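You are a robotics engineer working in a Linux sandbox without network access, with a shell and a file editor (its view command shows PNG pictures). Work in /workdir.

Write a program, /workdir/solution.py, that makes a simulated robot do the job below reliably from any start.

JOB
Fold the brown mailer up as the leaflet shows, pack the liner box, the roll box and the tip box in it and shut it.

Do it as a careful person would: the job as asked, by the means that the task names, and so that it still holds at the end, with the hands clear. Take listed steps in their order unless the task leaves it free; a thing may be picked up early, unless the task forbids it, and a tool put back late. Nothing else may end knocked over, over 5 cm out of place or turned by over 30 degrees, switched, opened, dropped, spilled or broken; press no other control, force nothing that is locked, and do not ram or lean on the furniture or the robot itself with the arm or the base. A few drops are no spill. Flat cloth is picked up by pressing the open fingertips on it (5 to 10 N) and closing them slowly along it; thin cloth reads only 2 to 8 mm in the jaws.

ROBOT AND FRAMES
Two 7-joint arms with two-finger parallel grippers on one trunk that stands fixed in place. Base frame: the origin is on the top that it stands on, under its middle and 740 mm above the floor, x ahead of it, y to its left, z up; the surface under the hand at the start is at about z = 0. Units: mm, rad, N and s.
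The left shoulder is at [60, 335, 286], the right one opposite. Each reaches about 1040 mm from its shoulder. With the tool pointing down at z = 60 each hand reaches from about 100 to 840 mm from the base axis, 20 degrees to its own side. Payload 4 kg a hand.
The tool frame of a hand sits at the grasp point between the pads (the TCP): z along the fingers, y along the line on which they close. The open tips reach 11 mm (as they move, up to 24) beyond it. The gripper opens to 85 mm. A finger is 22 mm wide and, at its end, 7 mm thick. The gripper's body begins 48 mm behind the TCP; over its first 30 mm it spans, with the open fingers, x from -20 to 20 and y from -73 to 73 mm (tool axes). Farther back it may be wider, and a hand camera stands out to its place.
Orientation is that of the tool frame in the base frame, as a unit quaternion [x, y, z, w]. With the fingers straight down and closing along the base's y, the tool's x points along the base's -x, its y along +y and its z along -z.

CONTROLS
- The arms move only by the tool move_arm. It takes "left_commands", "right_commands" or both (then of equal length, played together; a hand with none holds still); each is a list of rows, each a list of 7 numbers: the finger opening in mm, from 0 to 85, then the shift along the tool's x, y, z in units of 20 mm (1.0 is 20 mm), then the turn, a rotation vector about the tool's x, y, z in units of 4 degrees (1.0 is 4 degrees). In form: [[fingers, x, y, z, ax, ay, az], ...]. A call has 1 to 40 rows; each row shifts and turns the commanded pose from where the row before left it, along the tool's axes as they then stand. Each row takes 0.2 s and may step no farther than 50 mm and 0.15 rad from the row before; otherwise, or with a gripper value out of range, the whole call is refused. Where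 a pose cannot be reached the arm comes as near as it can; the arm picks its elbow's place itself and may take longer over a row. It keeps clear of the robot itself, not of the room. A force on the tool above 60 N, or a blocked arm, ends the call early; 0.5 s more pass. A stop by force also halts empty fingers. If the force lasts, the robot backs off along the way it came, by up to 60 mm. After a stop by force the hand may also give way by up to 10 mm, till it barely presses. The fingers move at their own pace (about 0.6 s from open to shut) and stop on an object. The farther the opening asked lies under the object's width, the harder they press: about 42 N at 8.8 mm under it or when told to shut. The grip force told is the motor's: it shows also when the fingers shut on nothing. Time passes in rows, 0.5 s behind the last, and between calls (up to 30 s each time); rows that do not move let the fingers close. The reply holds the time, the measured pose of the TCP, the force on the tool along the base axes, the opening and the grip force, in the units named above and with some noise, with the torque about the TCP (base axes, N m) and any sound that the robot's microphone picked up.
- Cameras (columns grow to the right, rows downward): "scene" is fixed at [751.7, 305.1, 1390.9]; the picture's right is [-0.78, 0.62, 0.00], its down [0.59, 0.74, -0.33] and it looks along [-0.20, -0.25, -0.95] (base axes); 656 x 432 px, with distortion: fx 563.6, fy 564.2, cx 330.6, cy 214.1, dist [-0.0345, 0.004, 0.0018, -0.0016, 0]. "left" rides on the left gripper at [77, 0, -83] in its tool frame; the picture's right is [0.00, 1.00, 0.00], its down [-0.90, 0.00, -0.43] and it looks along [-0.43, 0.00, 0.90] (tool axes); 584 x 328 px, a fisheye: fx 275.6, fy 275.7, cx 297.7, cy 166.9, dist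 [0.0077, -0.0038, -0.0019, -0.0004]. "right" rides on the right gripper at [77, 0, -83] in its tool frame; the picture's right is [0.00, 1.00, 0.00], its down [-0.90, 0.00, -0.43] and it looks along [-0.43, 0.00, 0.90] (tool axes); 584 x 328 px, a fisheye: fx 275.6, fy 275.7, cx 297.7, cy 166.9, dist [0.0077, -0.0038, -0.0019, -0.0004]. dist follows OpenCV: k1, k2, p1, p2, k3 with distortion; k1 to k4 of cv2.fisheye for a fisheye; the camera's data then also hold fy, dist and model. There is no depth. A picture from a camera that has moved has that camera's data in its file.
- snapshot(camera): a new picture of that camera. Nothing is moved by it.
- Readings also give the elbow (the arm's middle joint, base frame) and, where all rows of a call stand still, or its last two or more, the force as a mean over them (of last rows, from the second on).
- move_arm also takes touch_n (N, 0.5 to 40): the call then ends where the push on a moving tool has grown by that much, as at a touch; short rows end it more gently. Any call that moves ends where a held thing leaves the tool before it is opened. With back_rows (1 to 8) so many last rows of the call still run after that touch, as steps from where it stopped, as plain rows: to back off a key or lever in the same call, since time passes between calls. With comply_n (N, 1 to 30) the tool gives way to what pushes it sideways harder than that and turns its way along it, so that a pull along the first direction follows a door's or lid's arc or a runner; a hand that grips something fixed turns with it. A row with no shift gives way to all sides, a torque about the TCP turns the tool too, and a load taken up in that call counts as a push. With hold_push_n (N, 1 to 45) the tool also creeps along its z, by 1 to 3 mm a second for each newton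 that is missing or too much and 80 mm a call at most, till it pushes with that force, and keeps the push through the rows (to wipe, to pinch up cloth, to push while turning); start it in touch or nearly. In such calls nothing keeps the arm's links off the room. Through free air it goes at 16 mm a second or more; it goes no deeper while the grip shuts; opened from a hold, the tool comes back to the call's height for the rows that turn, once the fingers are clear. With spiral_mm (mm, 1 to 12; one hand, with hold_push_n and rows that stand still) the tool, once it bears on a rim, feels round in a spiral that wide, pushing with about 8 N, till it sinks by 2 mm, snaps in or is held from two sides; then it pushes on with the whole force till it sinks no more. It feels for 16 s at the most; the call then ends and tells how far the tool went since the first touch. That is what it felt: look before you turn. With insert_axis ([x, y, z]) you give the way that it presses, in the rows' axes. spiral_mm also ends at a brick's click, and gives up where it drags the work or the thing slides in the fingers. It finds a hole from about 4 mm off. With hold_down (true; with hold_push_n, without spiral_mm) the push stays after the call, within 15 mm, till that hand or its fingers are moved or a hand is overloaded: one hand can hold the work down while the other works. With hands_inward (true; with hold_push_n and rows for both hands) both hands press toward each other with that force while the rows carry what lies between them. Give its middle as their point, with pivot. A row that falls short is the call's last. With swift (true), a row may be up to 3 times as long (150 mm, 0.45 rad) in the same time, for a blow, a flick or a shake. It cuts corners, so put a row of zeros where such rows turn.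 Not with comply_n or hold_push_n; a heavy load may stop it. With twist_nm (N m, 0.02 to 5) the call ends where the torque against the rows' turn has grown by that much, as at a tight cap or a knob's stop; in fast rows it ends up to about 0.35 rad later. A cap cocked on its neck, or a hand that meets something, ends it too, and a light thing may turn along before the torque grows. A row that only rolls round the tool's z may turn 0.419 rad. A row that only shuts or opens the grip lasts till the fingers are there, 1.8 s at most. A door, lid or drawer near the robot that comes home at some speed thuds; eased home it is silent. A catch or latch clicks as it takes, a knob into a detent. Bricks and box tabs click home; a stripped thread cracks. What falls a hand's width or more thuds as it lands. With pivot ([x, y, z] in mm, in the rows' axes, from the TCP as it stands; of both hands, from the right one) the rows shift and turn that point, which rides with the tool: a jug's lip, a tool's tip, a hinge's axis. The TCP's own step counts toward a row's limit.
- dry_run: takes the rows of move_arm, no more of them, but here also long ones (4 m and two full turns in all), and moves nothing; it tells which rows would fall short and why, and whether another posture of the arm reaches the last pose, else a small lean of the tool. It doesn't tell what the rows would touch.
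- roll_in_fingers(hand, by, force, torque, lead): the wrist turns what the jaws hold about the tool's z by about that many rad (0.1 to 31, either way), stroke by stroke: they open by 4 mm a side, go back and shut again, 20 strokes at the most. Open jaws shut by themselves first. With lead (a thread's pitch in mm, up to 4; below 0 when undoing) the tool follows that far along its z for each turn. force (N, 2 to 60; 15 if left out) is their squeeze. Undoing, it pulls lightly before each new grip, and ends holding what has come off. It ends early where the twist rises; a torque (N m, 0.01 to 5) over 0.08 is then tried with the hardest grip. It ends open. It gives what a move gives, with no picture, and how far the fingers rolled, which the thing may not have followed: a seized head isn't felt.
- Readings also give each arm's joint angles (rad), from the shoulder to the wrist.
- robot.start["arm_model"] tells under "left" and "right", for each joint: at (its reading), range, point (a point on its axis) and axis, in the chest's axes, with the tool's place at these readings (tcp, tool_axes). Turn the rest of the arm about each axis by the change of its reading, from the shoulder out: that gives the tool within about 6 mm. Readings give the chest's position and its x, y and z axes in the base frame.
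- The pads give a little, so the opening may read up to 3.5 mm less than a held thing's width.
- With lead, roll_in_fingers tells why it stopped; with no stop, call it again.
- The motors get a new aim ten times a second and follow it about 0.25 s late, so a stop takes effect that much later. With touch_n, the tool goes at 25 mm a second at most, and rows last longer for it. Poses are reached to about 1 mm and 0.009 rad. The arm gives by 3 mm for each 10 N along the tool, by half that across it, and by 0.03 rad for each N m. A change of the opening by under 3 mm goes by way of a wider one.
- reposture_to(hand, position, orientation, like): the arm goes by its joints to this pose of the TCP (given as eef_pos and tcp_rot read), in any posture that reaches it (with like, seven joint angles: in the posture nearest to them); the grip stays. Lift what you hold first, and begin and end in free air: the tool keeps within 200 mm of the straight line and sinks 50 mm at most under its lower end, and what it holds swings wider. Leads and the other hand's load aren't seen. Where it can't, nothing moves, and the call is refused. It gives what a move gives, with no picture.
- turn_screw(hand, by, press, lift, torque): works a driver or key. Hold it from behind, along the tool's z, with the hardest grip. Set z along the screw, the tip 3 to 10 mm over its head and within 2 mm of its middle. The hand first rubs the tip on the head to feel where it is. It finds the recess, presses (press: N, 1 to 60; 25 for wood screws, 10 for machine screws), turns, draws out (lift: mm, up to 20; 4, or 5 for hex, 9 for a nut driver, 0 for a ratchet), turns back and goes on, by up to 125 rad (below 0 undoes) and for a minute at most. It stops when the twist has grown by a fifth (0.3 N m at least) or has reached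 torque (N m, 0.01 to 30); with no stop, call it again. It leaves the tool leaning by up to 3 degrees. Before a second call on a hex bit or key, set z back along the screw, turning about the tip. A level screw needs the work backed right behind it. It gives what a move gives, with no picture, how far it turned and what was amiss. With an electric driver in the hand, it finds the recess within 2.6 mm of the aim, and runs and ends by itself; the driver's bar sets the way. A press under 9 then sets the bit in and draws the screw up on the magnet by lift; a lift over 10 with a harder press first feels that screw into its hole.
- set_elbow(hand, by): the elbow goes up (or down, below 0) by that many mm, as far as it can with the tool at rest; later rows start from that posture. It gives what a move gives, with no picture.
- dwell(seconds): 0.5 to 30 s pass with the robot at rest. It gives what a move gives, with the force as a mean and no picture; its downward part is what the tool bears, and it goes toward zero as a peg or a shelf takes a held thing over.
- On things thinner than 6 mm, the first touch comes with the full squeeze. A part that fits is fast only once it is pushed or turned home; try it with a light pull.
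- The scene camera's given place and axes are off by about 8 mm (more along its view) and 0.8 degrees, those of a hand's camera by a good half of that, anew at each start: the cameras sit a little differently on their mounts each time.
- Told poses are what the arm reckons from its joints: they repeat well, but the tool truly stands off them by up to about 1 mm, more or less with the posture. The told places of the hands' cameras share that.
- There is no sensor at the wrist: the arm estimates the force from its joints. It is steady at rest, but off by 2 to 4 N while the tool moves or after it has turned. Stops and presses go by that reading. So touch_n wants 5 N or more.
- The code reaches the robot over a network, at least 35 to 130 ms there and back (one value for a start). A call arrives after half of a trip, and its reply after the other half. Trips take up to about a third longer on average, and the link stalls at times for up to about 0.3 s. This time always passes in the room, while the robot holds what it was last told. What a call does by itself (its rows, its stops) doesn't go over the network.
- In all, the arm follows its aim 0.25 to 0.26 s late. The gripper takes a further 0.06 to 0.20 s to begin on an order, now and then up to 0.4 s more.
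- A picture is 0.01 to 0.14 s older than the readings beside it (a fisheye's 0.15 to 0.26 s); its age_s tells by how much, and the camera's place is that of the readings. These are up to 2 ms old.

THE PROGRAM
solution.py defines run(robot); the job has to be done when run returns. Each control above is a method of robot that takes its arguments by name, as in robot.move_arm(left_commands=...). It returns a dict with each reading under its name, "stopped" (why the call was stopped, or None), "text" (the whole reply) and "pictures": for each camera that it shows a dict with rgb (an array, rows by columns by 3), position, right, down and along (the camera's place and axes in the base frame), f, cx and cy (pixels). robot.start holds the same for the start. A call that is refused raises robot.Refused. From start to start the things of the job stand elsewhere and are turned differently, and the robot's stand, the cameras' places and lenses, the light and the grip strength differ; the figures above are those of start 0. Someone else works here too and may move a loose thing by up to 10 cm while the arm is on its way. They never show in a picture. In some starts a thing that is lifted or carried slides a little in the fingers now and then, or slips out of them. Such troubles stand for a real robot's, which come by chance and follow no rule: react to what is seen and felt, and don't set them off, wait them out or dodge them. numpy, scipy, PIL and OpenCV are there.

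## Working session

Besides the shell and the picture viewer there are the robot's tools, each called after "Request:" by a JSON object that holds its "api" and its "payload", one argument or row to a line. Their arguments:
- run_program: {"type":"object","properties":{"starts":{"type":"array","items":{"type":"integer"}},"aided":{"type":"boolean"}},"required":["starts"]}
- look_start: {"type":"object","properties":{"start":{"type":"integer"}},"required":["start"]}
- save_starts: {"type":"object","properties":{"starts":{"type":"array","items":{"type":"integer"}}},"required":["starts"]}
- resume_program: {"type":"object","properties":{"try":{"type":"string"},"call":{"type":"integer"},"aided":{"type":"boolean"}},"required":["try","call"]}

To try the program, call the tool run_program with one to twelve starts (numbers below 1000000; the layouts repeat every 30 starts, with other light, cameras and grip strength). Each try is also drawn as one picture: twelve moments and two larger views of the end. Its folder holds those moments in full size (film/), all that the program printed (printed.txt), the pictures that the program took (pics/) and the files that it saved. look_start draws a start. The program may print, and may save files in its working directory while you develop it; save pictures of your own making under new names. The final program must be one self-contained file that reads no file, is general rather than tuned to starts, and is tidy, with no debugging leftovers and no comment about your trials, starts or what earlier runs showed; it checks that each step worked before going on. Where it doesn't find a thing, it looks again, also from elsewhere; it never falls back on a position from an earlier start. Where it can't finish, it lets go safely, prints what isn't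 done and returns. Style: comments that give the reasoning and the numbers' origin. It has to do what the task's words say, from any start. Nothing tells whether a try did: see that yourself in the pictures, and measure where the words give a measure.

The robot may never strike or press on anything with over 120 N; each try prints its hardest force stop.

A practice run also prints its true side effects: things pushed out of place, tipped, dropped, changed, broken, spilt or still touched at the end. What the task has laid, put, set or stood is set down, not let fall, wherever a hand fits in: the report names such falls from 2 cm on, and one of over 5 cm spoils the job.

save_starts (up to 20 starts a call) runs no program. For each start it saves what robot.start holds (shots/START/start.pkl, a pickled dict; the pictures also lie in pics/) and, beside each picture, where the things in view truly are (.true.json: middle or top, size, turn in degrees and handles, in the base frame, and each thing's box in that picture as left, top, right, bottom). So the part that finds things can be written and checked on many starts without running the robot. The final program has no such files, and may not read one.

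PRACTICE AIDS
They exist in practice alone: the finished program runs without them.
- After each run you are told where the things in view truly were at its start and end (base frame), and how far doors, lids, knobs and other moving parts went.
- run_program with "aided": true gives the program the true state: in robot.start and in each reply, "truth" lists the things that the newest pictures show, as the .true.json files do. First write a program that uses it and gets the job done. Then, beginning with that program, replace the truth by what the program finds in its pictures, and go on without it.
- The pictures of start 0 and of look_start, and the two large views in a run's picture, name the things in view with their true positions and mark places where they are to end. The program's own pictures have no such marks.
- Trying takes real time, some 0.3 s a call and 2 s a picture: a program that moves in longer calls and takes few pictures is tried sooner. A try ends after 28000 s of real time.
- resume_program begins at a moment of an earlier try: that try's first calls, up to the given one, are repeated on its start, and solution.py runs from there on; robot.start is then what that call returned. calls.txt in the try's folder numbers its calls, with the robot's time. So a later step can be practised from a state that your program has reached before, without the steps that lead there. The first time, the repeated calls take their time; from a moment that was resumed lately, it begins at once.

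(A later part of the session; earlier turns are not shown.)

```bash
cd /workdir && sed -n 586,690p solution.py | head -120; sed -n 785,835p solution.py; for s in 176 169 173; do echo $s; awk '{print $1,$2,$4}' runs/066_start$s/calls.txt | awk 'BEGIN{p=0}{printf "%s:%.1f:%s ",$1,$2-p,substr($3,1,4); p=$2}' | grep -o '[0-9]*:[0-9.]*:set_.\{0,420\}' | head -2; done
```

```text
    angle = np.clip(np.degrees(missing / WRIST / norm(axis)), -25, 15)
    return tip_at(pose.tip, turn(axis / norm(axis), angle) @ pose.R, pose.gap)


def rows_between(a, b, count):
    """`count` equal move_arm rows that lead from one pose to the other."""
    rotvec = Rotation.from_matrix(a.R.T @ b.R).as_rotvec() / count
    rows, R = [], a.R
    for i in range(1, count + 1):
        gap = np.clip(a.gap + (b.gap - a.gap) * i / count, 0, 85)
        rows.append([float(n) for n in (gap, *(R.T @ (b.p - a.p) / count / 20), *(np.degrees(rotvec) / 4))])
        R = R @ Rotation.from_rotvec(rotvec).as_matrix()
    return rows


class Arms:
    """Moves the hands through poses given in the working frame, `self.frame`."""

    def __init__(self, robot):
        self.robot, self.reply, self.frame = robot, robot.start, BASE
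        self.aim = {hand: self.measured(hand, self.gap(hand)) for hand in HANDS}
        self.held = {}
        self.pressing = set()
        self.clicks = 0

    def gap(self, hand):
        return float(np.clip(self.reply[hand + '_finger_gap'], 0, 85))

    def measured(self, hand, gap):
        R = Rotation.from_quat(self.reply[hand + '_tcp_rot']).as_matrix()
        return Pose(vec(*self.reply[hand + '_eef_pos']), R, gap)

    def rebase(self, hand):
        """Rows are relative: take up the measured pose wherever the robot has changed its own aim."""
        self.aim[hand] = self.measured(hand, self.aim[hand].gap)

    def pose(self, hand):
        return self.frame.into(self.aim[hand])

    def tip(self, hand):
        return self.frame.into(self.measured(hand, self.gap(hand))).tip

    def call(self, control, **arguments):
        try:
            reply = getattr(self.robot, control)(**arguments)
        except self.robot.Refused as refusal:
            raise Trouble(f'{control} was refused: {refusal}')
        if control != 'snapshot':
            self.reply = reply
        self.clicks += reply['text'].count('click')
        return reply

    def view(self, camera):
        return View(camera, self.call('snapshot', camera=camera)['pictures'][camera])

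    def wait(self, seconds):
        self.call('dwell', seconds=seconds)

    def move(self, paths, step=40, **options):
        """Play {hand: poses} together, at most `step` mm a row.  Tells whether a touch ended it."""
        length = max(map(len, paths.values()))
        goals = [{hand: eased(hand, self.frame.out(path[min(i, len(path) - 1)])) for hand, path in paths.items()}
                 for i in range(length)]
        for _ in range(6):
            rows, owner, aim = {hand: [] for hand in paths}, [], self.aim
            for i, goal in enumerate(goals):
                count = max(1, *(int(np.ceil(max(norm(goal[hand].p - aim[hand].p) / step,
                                                 Rotation.from_matrix(aim[hand].R.T @ goal[hand].R).magnitude() / .135)))
                                 for hand in paths))
                for hand in paths:
                    rows[hand] += rows_between(aim[hand], goal[hand], count)
                owner, aim = owner + [i] * count, goal
            self.aim.update(aim)
            row = self.play(rows, options)
            if row is None or 'touch_n' in options and 'as much as was asked' in self.reply['text']:
                return row is not None
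            if 'held thing' not in self.reply['text']:
                raise Trouble(self.reply['stopped'])
            # The grip's watch also fires when card merely slides off the fingers: go on from there.
            goals = goals[owner[row]:]
        raise Trouble('the move was stopped again and again')

    def play(self, rows, options):
        """Send rows, 40 to a call.  Gives the index of the row at which the robot stopped, if it did."""
        total = len(next(iter(rows.values())))
        for first in range(0, total, 40):
            reply = self.call('move_arm', **{hand + '_commands': part[first:first + 40] for hand, part in rows.items()},
                              **options)
            short = [float(mm) for mm in re.findall(r'short by ([\d.]+) mm', reply['text'])]
            lost = [hand for hand, width in self.held.items() if self.gap(hand) < width - 4.5]
            if reply['stopped'] or max(short, default=0) > 3 or lost:
                for hand in HANDS:
                    self.rebase(hand)
                if lost:
                    self.held.clear()
                    raise Trouble('the box slipped out of the fingers')
                if not reply['stopped']:
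                    raise Trouble('a pose was out of reach')
                row = re.search(r'stopped in row (\d+)', reply['text'])
                return min(first + int(row.group(1)) - 1, total - 1) if row else first
        return None

    def go(self, hand, *poses, step=40, **options):
        return self.move({hand: poses}, step, **options)

        self.move(paths)

    def feel(self, hand, *by, newtons=6):
        """Move slowly by that much or until the tool touches something.  Tells whether it did."""
        return self.go(hand, self.pose(hand).shifted(*by), step=3, touch_n=newtons)

    def push(self, hand, newtons, direction=(0, 0, -1)):
        """Advance till the tool pushes with that force, and keep it up."""
        pose = self.pose(hand)
        self.go(hand, *[pose] * 8, hold_push_n=newtons, hold_down=True,
                insert_axis=[float(n) for n in pose.R.T @ direction])
        self.rebase(hand)

    def press(self, hand, newtons, direction=(0, 0, -1)):
        """Hold the mailer down for the other hand."""
        self.pressing.add(hand)
        self.push(hand, newtons, direction)
        if -vec(*self.reply[hand + '_contact_force']) @ self.frame.R @ direction < newtons / 2:
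            raise Trouble('found nothing to press on')

    def let_go(self, hand, gap=None):
        """End a push, by opening or else by lifting.  The robot's aim lay deeper than the tool stood."""
        pose = self.pose(hand)
        if gap:
            self.go(hand, *[pose.opened(gap)] * 3)
        else:
            self.go(hand, pose.shifted(0, 0, 18))
        self.pressing.discard(hand)
        self.rebase(hand)

    def withdraw(self, hand, height, least=0):
        """Back the hand out along its fingers till their tips are at `height`, by `least` mm at the least."""
        pose = self.pose(hand)
        distance = np.clip((pose.tip[2] - height) / min(pose.R[2, 2], -.5), least, 150)
        self.go(hand, pose.shifted(*(-distance * pose.R[:, 2])), step=20)
        self.rebase(hand)


# ------------------------------------------------------- looking and sliding

# Here both arms reach every fold, and the base stays on the shallowest table.
WORKPLACE = Frame(335, 0, -90)
# Middle of the smallest circle round the blank: turned about it, the blank sweeps the least room.
PIVOT = vec(0, 52, 0)
# Pairs of opposite inside corners of the outline, each with the way out of it.
# Two shut fingertips that stand in such a pair cage the blank.
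CAGES = (((124, 134.5, 1, 0), (-124, 134.5, -1, 0)),
         ((161.5, -68.5, .7, -.7), (-161.5, 68.5, -.7, .7)),
         ((161.5, 68.5, .7, .7), (-161.5, -68.5, -.7, -.7)))
# Where fingertips stand on the table beside the blank to lift its walls.
FINGER_ROOM = (rectangle(240, 280, -30, 20), rectangle(-280, -240, -30, 20), rectangle(-50, -10, -160, -125))
176
209:1.7:set_ 210:3.8:move 211:2.2:move 212:3.7:move 213:4.6:move 214:2.3:move 215:2.6:move 216:2.0:move 217:1.2:move 218:1.7:move 219:1.6:move 220:0.7:move 221:1.8:move 222:1.5:move 223:2.4:move 224:1.8:repo 225:1.9:repo 226:0.1:snap 227:0.0:snap 228:1.8:set_ 229:3.5:move 230:2.2:move 231:3.3:move 232:3.1:move 233:2.2:move 234:3.5:move 235:1.5:move 236:1.3:move 237:1.5:move 238:2.2:move 239:1.4:move 240:1.9:move 241:0.8:move 242
248:1.7:set_ 249:3.3:move 250:1.7:move 251:2.2:move 252:3.5:move 253:4.6:move 254:2.3:move 255:2.7:move 256:3.0:move 257:0.7:move 258:4.3:move 259:1.7:move 260:1.0:move 261:1.3:move 262:2.2:move 263:1.3:move 264:2.0:move 265:1.5:move 266:1.7:move 267:2.0:move 268:2.3:move 269:1.1:repo 270:2.0:repo 271:0.0:snap 272:0.1:snap 273:10.0:repo 274:3.7:move 275:3.1:move 276:7.6:repo 277:0.1:dry_ 278:6.4:move 279:0.0:snap 280:1.2:move 28
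169
215:1.8:set_ 216:3.6:move 217:2.2:move 218:3.8:move 219:4.6:move 220:3.2:move 221:2.7:move 222:2.0:move 223:1.3:move 224:1.1:move 225:1.6:move 226:1.6:move 227:0.8:move 228:1.9:move 229:1.6:move 230:2.2:move 231:1.9:repo 232:1.9:repo 233:0.1:snap 234:0.1:snap 235:1.9:set_ 236:3.7:move 237:2.2:move 238:3.2:move 239:3.2:move 240:2.2:move 241:3.5:move 242:2.2:move 243:1.5:move 244:2.2:move 245:1.4:move 246:2.0:move 247:0.8:move 248
254:1.8:set_ 255:3.6:move 256:1.8:move 257:2.2:move 258:3.8:move 259:4.7:move 260:2.4:move 261:2.7:move 262:2.0:move 263:2.9:move 264:2.2:move 265:1.4:move 266:2.2:move 267:1.6:move 268:2.2:move 269:1.4:move 270:1.6:move 271:1.9:move 272:3.4:move 273:1.4:repo 274:2.1:repo 275:0.1:snap 276:0.1:snap 277:10.1:repo 278:3.8:move 279:2.6:move 280:11.9:repo 281:0.1:dry_ 282:5.2:move 283:0.2:snap 284:1.3:move 285:1.4:move 286:1.8:move 2
173
38:1.7:set_ 39:0.0:snap 40:1.2:move 41:1.4:move 42:1.7:move 43:1.2:move 44:3.1:move 45:1.4:move 46:2.1:move 47:1.5:move 48:1.2:move 49:2.5:move 50:6.9:move 51:4.6:repo 52:9.1:repo 53:0.1:snap 54:0.1:snap 55:7.0:repo 56:3.8:repo 57:0.1:dry_ 58:5.4:move 59:1.8:move 60:5.1:move 61:1.6:move 62:2.1:move 63:3.7:move 64:9.3:repo 65:1.2:repo 66:0.0:snap 67:0.1:snap 68:10.2:repo 69:0.1:dry_ 70:4.9:move 71:1.8:move 72:4.7:move 73:1.6:mov
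199:1.6:set_ 200:3.8:move 201:2.1:move 202:3.8:move 203:4.5:move 204:2.4:move 205:2.7:move 206:2.9:move 207:0.8:move 208:1.2:move 209:2.7:move 210:2.1:move 211:1.4:move 212:2.1:move 213:1.4:move 214:2.0:move 215:0.7:move 216:2.4:move 217:2.5:move 218:1.8:repo 219:2.1:repo 220:0.0:snap 221:0.1:snap 222:1.7:set_ 223:3.3:move 224:1.8:move 225:2.1:move 226:3.6:move 227:4.5:move 228:2.4:move 229:2.7:move 230:1.9:move 231:1.3:move 232
```

```bash
cd /workdir && cp solution.py final_v4.py && diff final_v3.py final_v4.py | grep -c '^[<>]'; python -m pyflakes solution.py 2>/dev/null | head
```

```text
47
```

Request:
{"api": "run_program", "payload": {
  "starts": [154,164,180,181,183,185,188,191,195,198,202,207]
}}

```text
start 154: the program ran to its end; ended at 1090 s after 346 calls; force stops 0; side effects: none; picture: runs/067_start154/film.png
truly, at the start (base frame, mm): brown mailer middle [393.0, -9.0, 2.0], turned 168.0 degrees; liner box middle [49.0, 141.0, 8.0], turned 178.0 degrees; brown mailer inside top [392.0, -13.0, 3.0], turned 168.0 degrees; roll box middle [219.0, 239.0, 8.0], turned 96.0 degrees; tip box middle [663.0, -253.0, 8.0], turned 125.0 degrees; brown mailer left back ear middle [492.0, -126.0, 2.0], turned to 0.0 degrees (shut 90.0, open 0.0); brown mailer back wall middle [373.0, -102.0, 2.0], turned to -0.0 degrees (shut 90.0, open 0.0); brown mailer left lid wing middle [464.0, -216.0, 2.0], turned to 0.0 degrees (shut 90.0, open 0.0); brown mailer lid middle [353.0, -192.0, 2.0], turned to -0.0 degrees (shut 90.0, open 0.0); brown mailer left outer wall middle [524.0, -38.0, 2.0], turned to -0.0 degrees (shut 90.0, open 0.0); brown mailer left wall top middle [562.0, -46.0, 2.0], turned to 0.0 degrees (shut 90.0, open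 0.0); brown mailer front wall middle [413.0, 83.0, 2.0], turned to 0.0 degrees (shut 90.0, open 0.0); brown mailer left inner wall middle [599.0, -54.0, 2.0], turned to 0.0 degrees (shut 90.0, open 0.0); brown mailer tuck flap middle [334.0, -279.0, 2.0], turned to -0.0 degrees (shut 90.0, open 0.0); brown mailer right back ear middle [255.0, -74.0, 2.0], turned to 0.0 degrees (shut 90.0, open 0.0); brown mailer right lid wing middle [242.0, -168.0, 2.0], turned to 0.0 degrees (shut 90.0, open 0.0)
truly, at the end (base frame, mm): brown mailer right wall top middle [341.0, -96.0, 72.0], turned to 92.2 degrees (shut 90.0, open 0.0); brown mailer left wall top middle [348.0, 94.0, 73.0], turned to 89.8 degrees (shut 90.0, open 0.0); brown mailer right lid wing middle [342.0, -86.0, 44.0], turned to 94.3 degrees (shut 90.0, open 0.0); brown mailer left lid wing middle [348.0, 84.0, 44.0], turned to 94.0 degrees (shut 90.0, open 0.0); brown mailer right outer wall middle [341.0, -99.0, 37.0], turned to 89.6 degrees (shut 90.0, open 0.0); brown mailer lid middle [344.0, -1.0, 71.0], turned to 90.5 degrees (shut 90.0, open 0.0); brown mailer right inner wall middle [341.0, -92.0, 37.0], turned to 87.3 degrees (shut 90.0, open 0.0); brown mailer left outer wall middle [348.0, 98.0, 37.0], turned to 89.6 degrees (shut 90.0, open 0.0); brown mailer left inner wall middle [348.0, 91.0, 38.0], turned to 89.6 degrees (shut 90.0, open 0.0); brown mailer tuck flap middle [288.0, 1.0, 37.0], turned to 89.1 degrees (shut 90.0, open 0.0); brown mailer front wall middle [285.0, 2.0, 37.0], turned to 89.1 degrees (shut 90.0, open 0.0); brown mailer back wall middle [403.0, -3.0, 37.0], turned to 91.1 degrees (shut 90.0, open 0.0)
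truly, parts that move: brown mailer left back ear turns from 90 (shut) to 0 (open) degrees: 0 at the start, -29.6 to 145.3 on the way, 89.5 at the end; brown mailer back wall turns from 90 (shut) to 0 (open) degrees: -0 at the start, -0 to 147.6 on the way, 91.1 at the end; brown mailer left lid wing turns from 90 (shut) to 0 (open) degrees: 0 at the start, 0 to 157.9 on the way, 94 at the end; brown mailer lid turns from 90 (shut) to 0 (open) degrees: -0 at the start, -62.8 to 90.5 on the way, 90.5 at the end; brown mailer left outer wall turns from 90 (shut) to 0 (open) degrees: -0 at the start, -0.1 to 90.4 on the way, 89.6 at the end; brown mailer left wall top turns from 90 (shut) to 0 (open) degrees: 0 at the start, 0 to 93.5 on the way, 89.8 at the end; brown mailer front wall turns from 90 (shut) to 0 (open) degrees: 0 at the start, 0 to 149.6 on the way, 89.1 at the end; brown mailer left inner wall turns from 90 (shut) to 0 (open) degrees: 0 at the start, 0 to 138.1 on the way, 89.6 at the end
The mailer is folded, packed and shut.

start 164: the program ran to its end; ended at 1205 s after 380 calls; force stops 0; side effects: none; picture: runs/067_start164/film.png
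truly, at the start (base frame, mm): brown mailer middle [413.0, -12.0, 2.0], turned 152.0 degrees; liner box middle [74.0, 179.0, 8.0], turned -87.0 degrees; brown mailer inside top [411.0, -16.0, 3.0], turned 152.0 degrees; roll box middle [249.0, 207.0, 8.0], turned -47.0 degrees; tip box middle [786.0, -144.0, 8.0], turned -60.0 degrees; brown mailer left back ear middle [477.0, -151.0, 2.0], turned to 0.0 degrees (shut 90.0, open 0.0); brown mailer back wall middle [369.0, -96.0, 2.0], turned to -0.0 degrees (shut 90.0, open 0.0); brown mailer left lid wing middle [426.0, -231.0, 2.0], turned to 0.0 degrees (shut 90.0, open 0.0); brown mailer lid middle [326.0, -178.0, 2.0], turned to -0.0 degrees (shut 90.0, open 0.0); brown mailer left outer wall middle [532.0, -75.0, 2.0], turned to -0.0 degrees (shut 90.0, open 0.0); brown mailer left wall top middle [566.0, -93.0, 2.0], turned to 0.0 degrees (shut 90.0, open 0.0); brown mailer left inner wall middle [600.0, -110.0, 2.0], turned to 0.0 degrees (shut 90.0, open 0.0); brown mailer tuck flap middle [285.0, -257.0, 2.0], turned to -0.0 degrees (shut 90.0, open 0.0); brown mailer front wall middle [457.0, 71.0, 2.0], turned to 0.0 degrees (shut 90.0, open 0.0); brown mailer right front ear middle [349.0, 126.0, 2.0], turned to -0.0 degrees (shut 90.0, open 0.0); brown mailer right back ear middle [262.0, -39.0, 2.0], turned to 0.0 degrees (shut 90.0, open 0.0)
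truly, at the end (base frame, mm): brown mailer left wall top middle [344.0, 107.0, 73.0], turned to 90.9 degrees (shut 90.0, open 0.0); brown mailer right wall top middle [335.0, -83.0, 72.0], turned to 92.4 degrees (shut 90.0, open 0.0); brown mailer left lid wing middle [345.0, 97.0, 45.0], turned to 94.4 degrees (shut 90.0, open 0.0); brown mailer lid middle [340.0, 12.0, 71.0], turned to 90.4 degrees (shut 90.0, open 0.0); brown mailer right lid wing middle [336.0, -73.0, 45.0], turned to 93.3 degrees (shut 90.0, open 0.0); brown mailer left outer wall middle [345.0, 111.0, 37.0], turned to 89.6 degrees (shut 90.0, open 0.0); brown mailer left inner wall middle [344.0, 104.0, 37.0], turned to 88.6 degrees (shut 90.0, open 0.0); brown mailer right outer wall middle [335.0, -86.0, 37.0], turned to 89.6 degrees (shut 90.0, open 0.0); brown mailer right inner wall middle [335.0, -79.0, 37.0], turned to 87.0 degrees (shut 90.0, open 0.0); brown mailer tuck flap middle [283.0, 15.0, 38.0], turned to 89.3 degrees (shut 90.0, open 0.0); brown mailer front wall middle [280.0, 15.0, 37.0], turned to 89.2 degrees (shut 90.0, open 0.0); brown mailer back wall middle [398.0, 10.0, 37.0], turned to 91.1 degrees (shut 90.0, open 0.0)
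truly, parts that move: brown mailer left back ear turns from 90 (shut) to 0 (open) degrees: 0 at the start, -35.5 to 144.6 on the way, 89.5 at the end; brown mailer back wall turns from 90 (shut) to 0 (open) degrees: -0 at the start, -0 to 148.9 on the way, 91.1 at the end; brown mailer left lid wing turns from 90 (shut) to 0 (open) degrees: 0 at the start, 0 to 158.3 on the way, 94.4 at the end; brown mailer lid turns from 90 (shut) to 0 (open) degrees: -0 at the start, -63.2 to 90.4 on the way, 90.4 at the end; brown mailer left outer wall turns from 90 (shut) to 0 (open) degrees: -0 at the start, -0.1 to 90.4 on the way, 89.6 at the end; brown mailer left wall top turns from 90 (shut) to 0 (open) degrees: 0 at the start, -0.1 to 93.9 on the way, 90.9 at the end; brown mailer left inner wall turns from 90 (shut) to 0 (open) degrees: 0 at the start, -0.1 to 137.1 on the way, 88.6 at the end; brown mailer tuck flap turns from 90 (shut) to 0 (open) degrees: -0 at the start, -1.1 to 115.8 on the way, 89.3 at the end
The mailer is folded, packed and shut.

start 180: the program ran to its end; ended at 1428 s after 461 calls; force stops 0; side effects: none; picture: runs/067_start180/film.png
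truly, at the start (base frame, mm): brown mailer middle [446.0, -82.0, 2.0], turned 127.0 degrees; liner box middle [195.0, 149.0, 8.0], turned 158.0 degrees; brown mailer inside top [443.0, -85.0, 3.0], turned 127.0 degrees; roll box middle [295.0, 279.0, 8.0], turned 147.0 degrees; tip box middle [786.0, -224.0, 8.0], turned -128.0 degrees; brown mailer right front ear middle [446.0, 71.0, 2.0], turned to -0.0 degrees (shut 90.0, open 0.0); brown mailer left back ear middle [445.0, -235.0, 2.0], turned to 0.0 degrees (shut 90.0, open 0.0); brown mailer left outer wall middle [527.0, -189.0, 2.0], turned to -0.0 degrees (shut 90.0, open 0.0); brown mailer left wall top middle [551.0, -220.0, 2.0], turned to 0.0 degrees (shut 90.0, open 0.0); brown mailer left inner wall middle [574.0, -250.0, 2.0], turned to 0.0 degrees (shut 90.0, open 0.0); brown mailer left lid wing middle [366.0, -286.0, 2.0], turned to 0.0 degrees (shut 90.0, open 0.0); brown mailer right inner wall middle [318.0, 85.0, 2.0], turned to 0.0 degrees (shut 90.0, open 0.0); brown mailer back wall middle [371.0, -140.0, 2.0], turned to -0.0 degrees (shut 90.0, open 0.0); brown mailer left front ear middle [593.0, -122.0, 2.0], turned to -0.0 degrees (shut 90.0, open 0.0); brown mailer right wall top middle [341.0, 55.0, 2.0], turned to 0.0 degrees (shut 90.0, open 0.0); leaflet middle [616.0, -482.0, 133.0], turned 163.0 degrees
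truly, at the end (base frame, mm): brown mailer middle [336.0, 12.0, 2.0], turned -93.0 degrees; brown mailer left wall top middle [341.0, 107.0, 72.0], turned to 91.0 degrees (shut 90.0, open 0.0); brown mailer right wall top middle [331.0, -83.0, 72.0], turned to 92.2 degrees (shut 90.0, open 0.0); brown mailer left lid wing middle [341.0, 96.0, 45.0], turned to 94.5 degrees (shut 90.0, open 0.0); brown mailer lid middle [336.0, 12.0, 71.0], turned to 90.5 degrees (shut 90.0, open 0.0); brown mailer right lid wing middle [332.0, -73.0, 44.0], turned to 93.9 degrees (shut 90.0, open 0.0); brown mailer left outer wall middle [341.0, 110.0, 37.0], turned to 89.6 degrees (shut 90.0, open 0.0); brown mailer left inner wall middle [340.0, 103.0, 37.0], turned to 88.4 degrees (shut 90.0, open 0.0); brown mailer right outer wall middle [331.0, -87.0, 37.0], turned to 89.6 degrees (shut 90.0, open 0.0); brown mailer right inner wall middle [331.0, -80.0, 37.0], turned to 87.2 degrees (shut 90.0, open 0.0); brown mailer tuck flap middle [279.0, 15.0, 37.0], turned to 89.2 degrees (shut 90.0, open 0.0); brown mailer front wall middle [276.0, 15.0, 37.0], turned to 89.2 degrees (shut 90.0, open 0.0); brown mailer back wall middle [394.0, 9.0, 37.0], turned to 91.1 degrees (shut 90.0, open 0.0)
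truly, parts that move: brown mailer right front ear turns from 90 (shut) to 0 (open) degrees: -0 at the start, -44.5 to 149.2 on the way, 89.5 at the end; brown mailer left back ear turns from 90 (shut) to 0 (open) degrees: 0 at the start, -32.5 to 144.3 on the way, 89.5 at the end; brown mailer left outer wall turns from 90 (shut) to 0 (open) degrees: -0 at the start, -0.1 to 90.4 on the way, 89.6 at the end; brown mailer left wall top turns from 90 (shut) to 0 (open) degrees: 0 at the start, -0.1 to 93.9 on the way, 91 at the end; brown mailer left inner wall turns from 90 (shut) to 0 (open) degrees: 0 at the start, -0.1 to 137.2 on the way, 88.4 at the end; brown mailer left lid wing turns from 90 (shut) to 0 (open) degrees: 0 at the start, 0 to 158.8 on the way, 94.5 at the end; brown mailer right inner wall turns from 90 (shut) to 0 (open) degrees: 0 at the start, 0 to 136.7 on the way, 87.2 at the end; brown mailer back wall turns from 90 (shut) to 0 (open) degrees: -0 at the start, -0 to 148.2 on the way, 91.1 at the end
Turning the blank: the box slipped out of the fingers
Packing the liner box: the box slipped out of the fingers
The mailer is folded, packed and shut.

start 181: the program ran to its end; ended at 1212 s after 389 calls; force stops 0; side effects: none; picture: runs/067_start181/film.png
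truly, at the start (base frame, mm): brown mailer middle [485.0, -69.0, 2.0], turned 108.0 degrees; liner box middle [282.0, 117.0, 8.0], turned -31.0 degrees; brown mailer inside top [481.0, -70.0, 3.0], turned 108.0 degrees; roll box middle [190.0, 224.0, 8.0], turned -11.0 degrees; tip box middle [753.0, -335.0, 8.0], turned -122.0 degrees; brown mailer left outer wall middle [526.0, -196.0, 2.0], turned to -0.0 degrees (shut 90.0, open 0.0); brown mailer left wall top middle [538.0, -233.0, 2.0], turned to 0.0 degrees (shut 90.0, open 0.0); brown mailer left back ear middle [434.0, -213.0, 2.0], turned to 0.0 degrees (shut 90.0, open 0.0); brown mailer left inner wall middle [550.0, -269.0, 2.0], turned to 0.0 degrees (shut 90.0, open 0.0); brown mailer left front ear middle [611.0, -155.0, 2.0], turned to -0.0 degrees (shut 90.0, open 0.0); brown mailer left lid wing middle [342.0, -234.0, 2.0], turned to 0.0 degrees (shut 90.0, open 0.0); brown mailer back wall middle [395.0, -98.0, 2.0], turned to -0.0 degrees (shut 90.0, open 0.0); brown mailer right wall top middle [432.0, 96.0, 2.0], turned to 0.0 degrees (shut 90.0, open 0.0); brown mailer right inner wall middle [420.0, 132.0, 2.0], turned to 0.0 degrees (shut 90.0, open 0.0); brown mailer right outer wall middle [444.0, 59.0, 2.0], turned to -0.0 degrees (shut 90.0, open 0.0); brown mailer front wall middle [575.0, -40.0, 2.0], turned to 0.0 degrees (shut 90.0, open 0.0)
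truly, at the end (base frame, mm): brown mailer middle [339.0, 13.0, 2.0], turned -94.0 degrees; brown mailer left wall top middle [346.0, 107.0, 73.0], turned to 89.0 degrees (shut 90.0, open 0.0); brown mailer right wall top middle [332.0, -82.0, 72.0], turned to 92.2 degrees (shut 90.0, open 0.0); brown mailer left lid wing middle [347.0, 97.0, 45.0], turned to 94.2 degrees (shut 90.0, open 0.0); brown mailer lid middle [340.0, 13.0, 71.0], turned to 90.5 degrees (shut 90.0, open 0.0); brown mailer right lid wing middle [334.0, -73.0, 44.0], turned to 92.5 degrees (shut 90.0, open 0.0); brown mailer left outer wall middle [347.0, 111.0, 37.0], turned to 89.6 degrees (shut 90.0, open 0.0); brown mailer left inner wall middle [346.0, 104.0, 38.0], turned to 90.4 degrees (shut 90.0, open 0.0); brown mailer right outer wall middle [332.0, -86.0, 37.0], turned to 89.6 degrees (shut 90.0, open 0.0); brown mailer right inner wall middle [332.0, -79.0, 37.0], turned to 87.2 degrees (shut 90.0, open 0.0); brown mailer tuck flap middle [283.0, 17.0, 37.0], turned to 89.2 degrees (shut 90.0, open 0.0); brown mailer front wall middle [280.0, 17.0, 37.0], turned to 89.2 degrees (shut 90.0, open 0.0); brown mailer back wall middle [397.0, 8.0, 37.0], turned to 91.1 degrees (shut 90.0, open 0.0)
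truly, parts that move: brown mailer left outer wall turns from 90 (shut) to 0 (open) degrees: -0 at the start, -0.1 to 90.4 on the way, 89.6 at the end; brown mailer left wall top turns from 90 (shut) to 0 (open) degrees: 0 at the start, 0 to 92.6 on the way, 89 at the end; brown mailer left back ear turns from 90 (shut) to 0 (open) degrees: 0 at the start, -33.2 to 144.3 on the way, 89.5 at the end; brown mailer left inner wall turns from 90 (shut) to 0 (open) degrees: 0 at the start, 0 to 136.5 on the way, 90.4 at the end; brown mailer left front ear turns from 90 (shut) to 0 (open) degrees: -0 at the start, -40.8 to 151 on the way, 89.5 at the end; brown mailer left lid wing turns from 90 (shut) to 0 (open) degrees: 0 at the start, 0 to 159.6 on the way, 94.2 at the end; brown mailer back wall turns from 90 (shut) to 0 (open) degrees: -0 at the start, -0 to 148.4 on the way, 91.1 at the end; brown mailer right wall top turns from 90 (shut) to 0 (open) degrees: 0 at the start, -0.2 to 93.9 on the way, 92.2 at the end
The mailer is folded, packed and shut.

start 183: the program ran to its end; ended at 187 s after 69 calls; force stops 0; side effects: none; picture: runs/067_start183/film.png
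truly, at the start (base frame, mm): brown mailer middle [354.0, -222.0, 2.0], turned 89.0 degrees; liner box middle [233.0, 77.0, 8.0], turned -12.0 degrees; brown mailer inside top [350.0, -222.0, 3.0], turned 89.0 degrees; roll box middle [379.0, 158.0, 8.0], turned -86.0 degrees; tip box middle [261.0, -588.0, 8.0], turned 21.0 degrees; brown mailer right front ear middle [448.0, -102.0, 2.0], turned to -0.0 degrees (shut 90.0, open 0.0); brown mailer front wall middle [448.0, -223.0, 2.0], turned to -0.0 degrees (shut 90.0, open 0.0); brown mailer right outer wall middle [355.0, -88.0, 2.0], turned to -0.0 degrees (shut 90.0, open 0.0); brown mailer right wall top middle [356.0, -49.0, 2.0], turned to 0.0 degrees (shut 90.0, open 0.0); brown mailer left inner wall middle [352.0, -433.0, 2.0], turned to 0.0 degrees (shut 90.0, open 0.0); brown mailer right inner wall middle [356.0, -11.0, 2.0], turned to 0.0 degrees (shut 90.0, open 0.0); brown mailer left wall top middle [352.0, -395.0, 2.0], turned to 0.0 degrees (shut 90.0, open 0.0); brown mailer left outer wall middle [353.0, -356.0, 2.0], turned to -0.0 degrees (shut 90.0, open 0.0); brown mailer left front ear middle [446.0, -344.0, 2.0], turned to -0.0 degrees (shut 90.0, open 0.0); brown mailer left back ear middle [260.0, -342.0, 2.0], turned to 0.0 degrees (shut 90.0, open 0.0); brown mailer right back ear middle [262.0, -100.0, 2.0], turned to 0.0 degrees (shut 90.0, open 0.0)
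truly, at the end (base frame, mm): brown mailer middle [354.0, -222.0, 2.0], turned 89.0 degrees; liner box middle [110.0, 149.0, 8.0], turned 60.0 degrees; brown mailer inside top [350.0, -222.0, 3.0], turned 89.0 degrees; roll box middle [46.0, 190.0, 8.0], turned -120.0 degrees; tip box middle [261.0, -588.0, 8.0], turned 21.0 degrees; brown mailer right lid wing middle [168.0, -107.0, 2.0], turned to 0.0 degrees (shut 90.0, open 0.0); brown mailer right back ear middle [262.0, -100.0, 2.0], turned to 0.0 degrees (shut 90.0, open 0.0); brown mailer right inner wall middle [356.0, -11.0, 2.0], turned to 0.0 degrees (shut 90.0, open 0.0); brown mailer right wall top middle [356.0, -49.0, 2.0], turned to 0.0 degrees (shut 90.0, open 0.0); brown mailer tuck flap middle [77.0, -219.0, 2.0], turned to -0.0 degrees (shut 90.0, open 0.0); brown mailer right outer wall middle [355.0, -88.0, 2.0], turned to -0.0 degrees (shut 90.0, open 0.0); brown mailer lid middle [166.0, -220.0, 2.0], turned to -0.0 degrees (shut 90.0, open 0.0)
truly, parts that move: brown mailer right front ear turns from 90 (shut) to 0 (open) degrees: -0 at the start, -0 to -0 on the way, -0 at the end; brown mailer front wall turns from 90 (shut) to 0 (open) degrees: -0 at the start, -0 to -0 on the way, -0 at the end; brown mailer right outer wall turns from 90 (shut) to 0 (open) degrees: -0 at the start, -0 to -0 on the way, -0 at the end; brown mailer right wall top turns from 90 (shut) to 0 (open) degrees: 0 at the start, 0 to 0 on the way, 0 at the end; brown mailer left inner wall turns from 90 (shut) to 0 (open) degrees: 0 at the start, 0 to 0 on the way, 0 at the end; brown mailer right inner wall turns from 90 (shut) to 0 (open) degrees: 0 at the start, 0 to 0 on the way, 0 at the end; brown mailer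 left wall top turns from 90 (shut) to 0 (open) degrees: 0 at the start, 0 to 0 on the way, 0 at the end; brown mailer left outer wall turns from 90 (shut) to 0 (open) degrees: -0 at the start, -0 to -0 on the way, -0 at the end
Turning the blank: missed the roll box
Turning the blank: a pose was out of reach
While letting go: a pose was out of reach
Turning the blank: a pose was out of reach
While letting go: a pose was out of reach
While letting go: a pose was out of reach
Stopped: a pose was out of reach.  Not done: turn the blank, raise the front wall, raise the back wall, fold the ears in, roll the side walls in, pack the boxes, fold the wings, fold the tuck flap, shut the lid.

start 185: the program ran to its end; ended at 1324 s after 423 calls; force stops 0; side effects: none; picture: runs/067_start185/film.png
truly, at the start (base frame, mm): brown mailer middle [404.0, 22.0, 2.0], turned 121.0 degrees; liner box middle [126.0, 104.0, 8.0], turned -166.0 degrees; brown mailer inside top [401.0, 20.0, 3.0], turned 121.0 degrees; roll box middle [217.0, 256.0, 8.0], turned -87.0 degrees; tip box middle [710.0, -156.0, 8.0], turned -100.0 degrees; brown mailer left back ear middle [388.0, -130.0, 2.0], turned to 0.0 degrees (shut 90.0, open 0.0); brown mailer left wall top middle [494.0, -126.0, 2.0], turned to 0.0 degrees (shut 90.0, open 0.0); brown mailer left inner wall middle [514.0, -158.0, 2.0], turned to 0.0 degrees (shut 90.0, open 0.0); brown mailer left outer wall middle [474.0, -92.0, 2.0], turned to -0.0 degrees (shut 90.0, open 0.0); brown mailer left lid wing middle [303.0, -173.0, 2.0], turned to 0.0 degrees (shut 90.0, open 0.0); brown mailer right front ear middle [420.0, 174.0, 2.0], turned to -0.0 degrees (shut 90.0, open 0.0); brown mailer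 back wall middle [323.0, -27.0, 2.0], turned to -0.0 degrees (shut 90.0, open 0.0); brown mailer left front ear middle [547.0, -33.0, 2.0], turned to -0.0 degrees (shut 90.0, open 0.0); brown mailer front wall middle [484.0, 71.0, 2.0], turned to 0.0 degrees (shut 90.0, open 0.0); brown mailer right wall top middle [314.0, 170.0, 2.0], turned to 0.0 degrees (shut 90.0, open 0.0); brown mailer right outer wall middle [334.0, 136.0, 2.0], turned to -0.0 degrees (shut 90.0, open 0.0)
truly, at the end (base frame, mm): brown mailer middle [335.0, 11.0, 2.0], turned -93.0 degrees; brown mailer left wall top middle [340.0, 106.0, 73.0], turned to 90.2 degrees (shut 90.0, open 0.0); brown mailer right wall top middle [331.0, -84.0, 72.0], turned to 92.2 degrees (shut 90.0, open 0.0); brown mailer left lid wing middle [340.0, 96.0, 45.0], turned to 94.4 degrees (shut 90.0, open 0.0); brown mailer lid middle [335.0, 11.0, 71.0], turned to 90.3 degrees (shut 90.0, open 0.0); brown mailer right lid wing middle [332.0, -75.0, 45.0], turned to 93.0 degrees (shut 90.0, open 0.0); brown mailer left outer wall middle [340.0, 109.0, 37.0], turned to 89.6 degrees (shut 90.0, open 0.0); brown mailer left inner wall middle [340.0, 102.0, 38.0], turned to 89.3 degrees (shut 90.0, open 0.0); brown mailer right outer wall middle [331.0, -87.0, 37.0], turned to 89.6 degrees (shut 90.0, open 0.0); brown mailer right inner wall middle [331.0, -80.0, 37.0], turned to 87.2 degrees (shut 90.0, open 0.0); brown mailer tuck flap middle [279.0, 14.0, 38.0], turned to 89.3 degrees (shut 90.0, open 0.0); brown mailer front wall middle [276.0, 14.0, 37.0], turned to 89.0 degrees (shut 90.0, open 0.0); brown mailer back wall middle [394.0, 8.0, 37.0], turned to 91.1 degrees (shut 90.0, open 0.0)
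truly, parts that move: brown mailer left back ear turns from 90 (shut) to 0 (open) degrees: 0 at the start, -32.5 to 143.9 on the way, 89.5 at the end; brown mailer left wall top turns from 90 (shut) to 0 (open) degrees: 0 at the start, -0.1 to 93.7 on the way, 90.2 at the end; brown mailer left inner wall turns from 90 (shut) to 0 (open) degrees: 0 at the start, -0.1 to 137.7 on the way, 89.3 at the end; brown mailer left outer wall turns from 90 (shut) to 0 (open) degrees: -0 at the start, -0.1 to 90.4 on the way, 89.6 at the end; brown mailer left lid wing turns from 90 (shut) to 0 (open) degrees: 0 at the start, 0 to 158.3 on the way, 94.4 at the end; brown mailer right front ear turns from 90 (shut) to 0 (open) degrees: -0 at the start, -37.3 to 150 on the way, 89.5 at the end; brown mailer back wall turns from 90 (shut) to 0 (open) degrees: -0 at the start, -0 to 148.2 on the way, 91.1 at the end; brown mailer left front ear turns from 90 (shut) to 0 (open) degrees: -0 at the start, -37.3 to 151 on the way, 89.5 at the end
Turning the blank: the box slipped out of the fingers
The mailer is folded, packed and shut.

start 188: the program ran to its end; ended at 1221 s after 391 calls; force stops 0; side effects: none; picture: runs/067_start188/film.png
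truly, at the start (base frame, mm): brown mailer middle [395.0, 87.0, 2.0], turned 150.0 degrees; liner box middle [179.0, 329.0, 8.0], turned 44.0 degrees; brown mailer inside top [393.0, 84.0, 3.0], turned 150.0 degrees; roll box middle [108.0, 94.0, 8.0], turned 88.0 degrees; tip box middle [659.0, -103.0, 8.0], turned -139.0 degrees; brown mailer back wall middle [347.0, 6.0, 2.0], turned to -0.0 degrees (shut 90.0, open 0.0); brown mailer left back ear middle [452.0, -55.0, 2.0], turned to 0.0 degrees (shut 90.0, open 0.0); brown mailer lid middle [300.0, -75.0, 2.0], turned to -0.0 degrees (shut 90.0, open 0.0); brown mailer left lid wing middle [398.0, -132.0, 2.0], turned to 0.0 degrees (shut 90.0, open 0.0); brown mailer front wall middle [443.0, 168.0, 2.0], turned to 0.0 degrees (shut 90.0, open 0.0); brown mailer right front ear middle [337.0, 229.0, 2.0], turned to -0.0 degrees (shut 90.0, open 0.0); brown mailer left outer wall middle [510.0, 19.0, 2.0], turned to -0.0 degrees (shut 90.0, open 0.0); brown mailer tuck flap middle [255.0, -151.0, 2.0], turned to -0.0 degrees (shut 90.0, open 0.0); brown mailer right back ear middle [243.0, 68.0, 2.0], turned to 0.0 degrees (shut 90.0, open 0.0); brown mailer right lid wing middle [202.0, -17.0, 2.0], turned to 0.0 degrees (shut 90.0, open 0.0); brown mailer left wall top middle [544.0, 0.0, 2.0], turned to 0.0 degrees (shut 90.0, open 0.0)
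truly, at the end (base frame, mm): brown mailer middle [339.0, 16.0, 2.0], turned -94.0 degrees; brown mailer left wall top middle [345.0, 111.0, 73.0], turned to 90.0 degrees (shut 90.0, open 0.0); brown mailer right wall top middle [332.0, -79.0, 72.0], turned to 91.7 degrees (shut 90.0, open 0.0); brown mailer left lid wing middle [345.0, 101.0, 45.0], turned to 95.7 degrees (shut 90.0, open 0.0); brown mailer lid middle [339.0, 16.0, 71.0], turned to 90.5 degrees (shut 90.0, open 0.0); brown mailer left outer wall middle [345.0, 115.0, 37.0], turned to 89.6 degrees (shut 90.0, open 0.0); brown mailer left inner wall middle [345.0, 108.0, 38.0], turned to 89.5 degrees (shut 90.0, open 0.0); brown mailer right lid wing middle [334.0, -69.0, 45.0], turned to 94.0 degrees (shut 90.0, open 0.0); brown mailer right outer wall middle [332.0, -82.0, 37.0], turned to 89.6 degrees (shut 90.0, open 0.0); brown mailer right inner wall middle [333.0, -75.0, 37.0], turned to 87.7 degrees (shut 90.0, open 0.0); brown mailer tuck flap middle [282.0, 20.0, 37.0], turned to 89.2 degrees (shut 90.0, open 0.0); brown mailer front wall middle [279.0, 20.0, 37.0], turned to 89.2 degrees (shut 90.0, open 0.0); brown mailer back wall middle [397.0, 13.0, 37.0], turned to 91.1 degrees (shut 90.0, open 0.0); leaflet middle [482.0, -460.0, 133.0], turned 164.0 degrees
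truly, parts that move: brown mailer back wall turns from 90 (shut) to 0 (open) degrees: -0 at the start, -0 to 147.2 on the way, 91.1 at the end; brown mailer left back ear turns from 90 (shut) to 0 (open) degrees: 0 at the start, -27.9 to 145.6 on the way, 89.5 at the end; brown mailer lid turns from 90 (shut) to 0 (open) degrees: -0 at the start, -63.3 to 90.5 on the way, 90.5 at the end; brown mailer left lid wing turns from 90 (shut) to 0 (open) degrees: 0 at the start, 0 to 160.5 on the way, 95.7 at the end; brown mailer front wall turns from 90 (shut) to 0 (open) degrees: 0 at the start, 0 to 150.1 on the way, 89.2 at the end; brown mailer right front ear turns from 90 (shut) to 0 (open) degrees: -0 at the start, -40.7 to 148 on the way, 89.5 at the end; brown mailer left outer wall turns from 90 (shut) to 0 (open) degrees: -0 at the start, -0.1 to 90.4 on the way, 89.6 at the end; brown mailer tuck flap turns from 90 (shut) to 0 (open) degrees: -0 at the start, -1.5 to 114.9 on the way, 89.2 at the end
The mailer is folded, packed and shut.

start 191: the program ran to its end; ended at 1112 s after 354 calls; force stops 0; side effects: none; picture: runs/067_start191/film.png
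truly, at the start (base frame, mm): brown mailer middle [369.0, -13.0, 2.0], turned 115.0 degrees; liner box middle [121.0, 201.0, 8.0], turned -179.0 degrees; brown mailer inside top [366.0, -14.0, 3.0], turned 115.0 degrees; roll box middle [225.0, 287.0, 8.0], turned -65.0 degrees; tip box middle [806.0, -302.0, 8.0], turned -6.0 degrees; brown mailer left outer wall middle [427.0, -134.0, 2.0], turned to -0.0 degrees (shut 90.0, open 0.0); brown mailer left wall top middle [443.0, -169.0, 2.0], turned to 0.0 degrees (shut 90.0, open 0.0); brown mailer left front ear middle [505.0, -83.0, 2.0], turned to -0.0 degrees (shut 90.0, open 0.0); brown mailer right front ear middle [402.0, 137.0, 2.0], turned to -0.0 degrees (shut 90.0, open 0.0); brown mailer left inner wall middle [459.0, -204.0, 2.0], turned to 0.0 degrees (shut 90.0, open 0.0); brown mailer right inner wall middle [280.0, 178.0, 2.0], turned to 0.0 degrees (shut 90.0, open 0.0); brown mailer left back ear middle [337.0, -162.0, 2.0], turned to 0.0 degrees (shut 90.0, open 0.0); brown mailer right wall top middle [296.0, 144.0, 2.0], turned to 0.0 degrees (shut 90.0, open 0.0); brown mailer right outer wall middle [312.0, 109.0, 2.0], turned to -0.0 degrees (shut 90.0, open 0.0); brown mailer front wall middle [455.0, 28.0, 2.0], turned to 0.0 degrees (shut 90.0, open 0.0); brown mailer back wall middle [284.0, -53.0, 2.0], turned to -0.0 degrees (shut 90.0, open 0.0)
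truly, at the end (base frame, mm): brown mailer left wall top middle [342.0, 103.0, 72.0], turned to 91.2 degrees (shut 90.0, open 0.0); brown mailer right wall top middle [335.0, -87.0, 72.0], turned to 91.9 degrees (shut 90.0, open 0.0); brown mailer left lid wing middle [343.0, 93.0, 44.0], turned to 94.7 degrees (shut 90.0, open 0.0); brown mailer lid middle [339.0, 8.0, 71.0], turned to 90.7 degrees (shut 90.0, open 0.0); brown mailer right lid wing middle [336.0, -77.0, 44.0], turned to 93.5 degrees (shut 90.0, open 0.0); brown mailer left outer wall middle [342.0, 106.0, 37.0], turned to 89.6 degrees (shut 90.0, open 0.0); brown mailer left inner wall middle [342.0, 99.0, 37.0], turned to 88.2 degrees (shut 90.0, open 0.0); brown mailer right outer wall middle [335.0, -90.0, 37.0], turned to 89.6 degrees (shut 90.0, open 0.0); brown mailer right inner wall middle [335.0, -83.0, 37.0], turned to 87.6 degrees (shut 90.0, open 0.0); brown mailer tuck flap middle [282.0, 10.0, 37.0], turned to 89.0 degrees (shut 90.0, open 0.0); brown mailer front wall middle [279.0, 10.0, 37.0], turned to 89.2 degrees (shut 90.0, open 0.0); brown mailer back wall middle [397.0, 6.0, 37.0], turned to 91.1 degrees (shut 90.0, open 0.0)
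truly, parts that move: brown mailer left outer wall turns from 90 (shut) to 0 (open) degrees: -0 at the start, -0.1 to 90.4 on the way, 89.6 at the end; brown mailer left wall top turns from 90 (shut) to 0 (open) degrees: 0 at the start, 0 to 94 on the way, 91.2 at the end; brown mailer left front ear turns from 90 (shut) to 0 (open) degrees: -0 at the start, -44.4 to 151.7 on the way, 89.5 at the end; brown mailer right front ear turns from 90 (shut) to 0 (open) degrees: -0 at the start, -44.4 to 147.7 on the way, 89.5 at the end; brown mailer left inner wall turns from 90 (shut) to 0 (open) degrees: 0 at the start, 0 to 137.5 on the way, 88.2 at the end; brown mailer right inner wall turns from 90 (shut) to 0 (open) degrees: 0 at the start, 0 to 137.6 on the way, 87.6 at the end; brown mailer left back ear turns from 90 (shut) to 0 (open) degrees: 0 at the start, -27.9 to 144.3 on the way, 89.5 at the end; brown mailer right wall top turns from 90 (shut) to 0 (open) degrees: 0 at the start, 0 to 93.6 on the way, 91.9 at the end
The mailer is folded, packed and shut.

start 195: the program ran to its end; ended at 1305 s after 420 calls; force stops 0; side effects: none; picture: runs/067_start195/film.png
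truly, at the start (base frame, mm): brown mailer middle [461.0, -206.0, 2.0], turned 59.0 degrees; liner box middle [460.0, 267.0, 8.0], turned -120.0 degrees; brown mailer inside top [457.0, -204.0, 3.0], turned 59.0 degrees; roll box middle [371.0, 94.0, 8.0], turned -50.0 degrees; tip box middle [504.0, -520.0, 8.0], turned -146.0 degrees; brown mailer left front ear middle [478.0, -358.0, 2.0], turned to -0.0 degrees (shut 90.0, open 0.0); brown mailer right lid wing middle [359.0, -12.0, 2.0], turned to 0.0 degrees (shut 90.0, open 0.0); brown mailer right back ear middle [444.0, -54.0, 2.0], turned to 0.0 degrees (shut 90.0, open 0.0); brown mailer right inner wall middle [570.0, -25.0, 2.0], turned to 0.0 degrees (shut 90.0, open 0.0); brown mailer left inner wall middle [352.0, -387.0, 2.0], turned to 0.0 degrees (shut 90.0, open 0.0); brown mailer left wall top middle [372.0, -354.0, 2.0], turned to 0.0 degrees (shut 90.0, open 0.0); brown mailer right wall top middle [550.0, -58.0, 2.0], turned to 0.0 degrees (shut 90.0, open 0.0); brown mailer left outer wall middle [392.0, -321.0, 2.0], turned to -0.0 degrees (shut 90.0, open 0.0); brown mailer front wall middle [542.0, -255.0, 2.0], turned to 0.0 degrees (shut 90.0, open 0.0); brown mailer right outer wall middle [530.0, -91.0, 2.0], turned to -0.0 degrees (shut 90.0, open 0.0); brown mailer lid middle [300.0, -110.0, 2.0], turned to -0.0 degrees (shut 90.0, open 0.0)
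truly, at the end (base frame, mm): brown mailer right wall top middle [340.0, -109.0, 72.0], turned to 92.4 degrees (shut 90.0, open 0.0); brown mailer left wall top middle [335.0, 81.0, 72.0], turned to 91.6 degrees (shut 90.0, open 0.0); brown mailer right lid wing middle [340.0, -100.0, 44.0], turned to 91.9 degrees (shut 90.0, open 0.0); brown mailer lid middle [338.0, -14.0, 71.0], turned to 90.5 degrees (shut 90.0, open 0.0); brown mailer right outer wall middle [340.0, -113.0, 37.0], turned to 89.6 degrees (shut 90.0, open 0.0); brown mailer left lid wing middle [336.0, 71.0, 44.0], turned to 93.7 degrees (shut 90.0, open 0.0); brown mailer right inner wall middle [340.0, -106.0, 37.0], turned to 87.1 degrees (shut 90.0, open 0.0); brown mailer left outer wall middle [335.0, 84.0, 37.0], turned to 89.6 degrees (shut 90.0, open 0.0); brown mailer left inner wall middle [335.0, 77.0, 37.0], turned to 87.8 degrees (shut 90.0, open 0.0); brown mailer tuck flap middle [281.0, -16.0, 37.0], turned to 89.1 degrees (shut 90.0, open 0.0); brown mailer front wall middle [278.0, -16.0, 37.0], turned to 88.8 degrees (shut 90.0, open 0.0); brown mailer back wall middle [396.0, -13.0, 37.0], turned to 91.1 degrees (shut 90.0, open 0.0)
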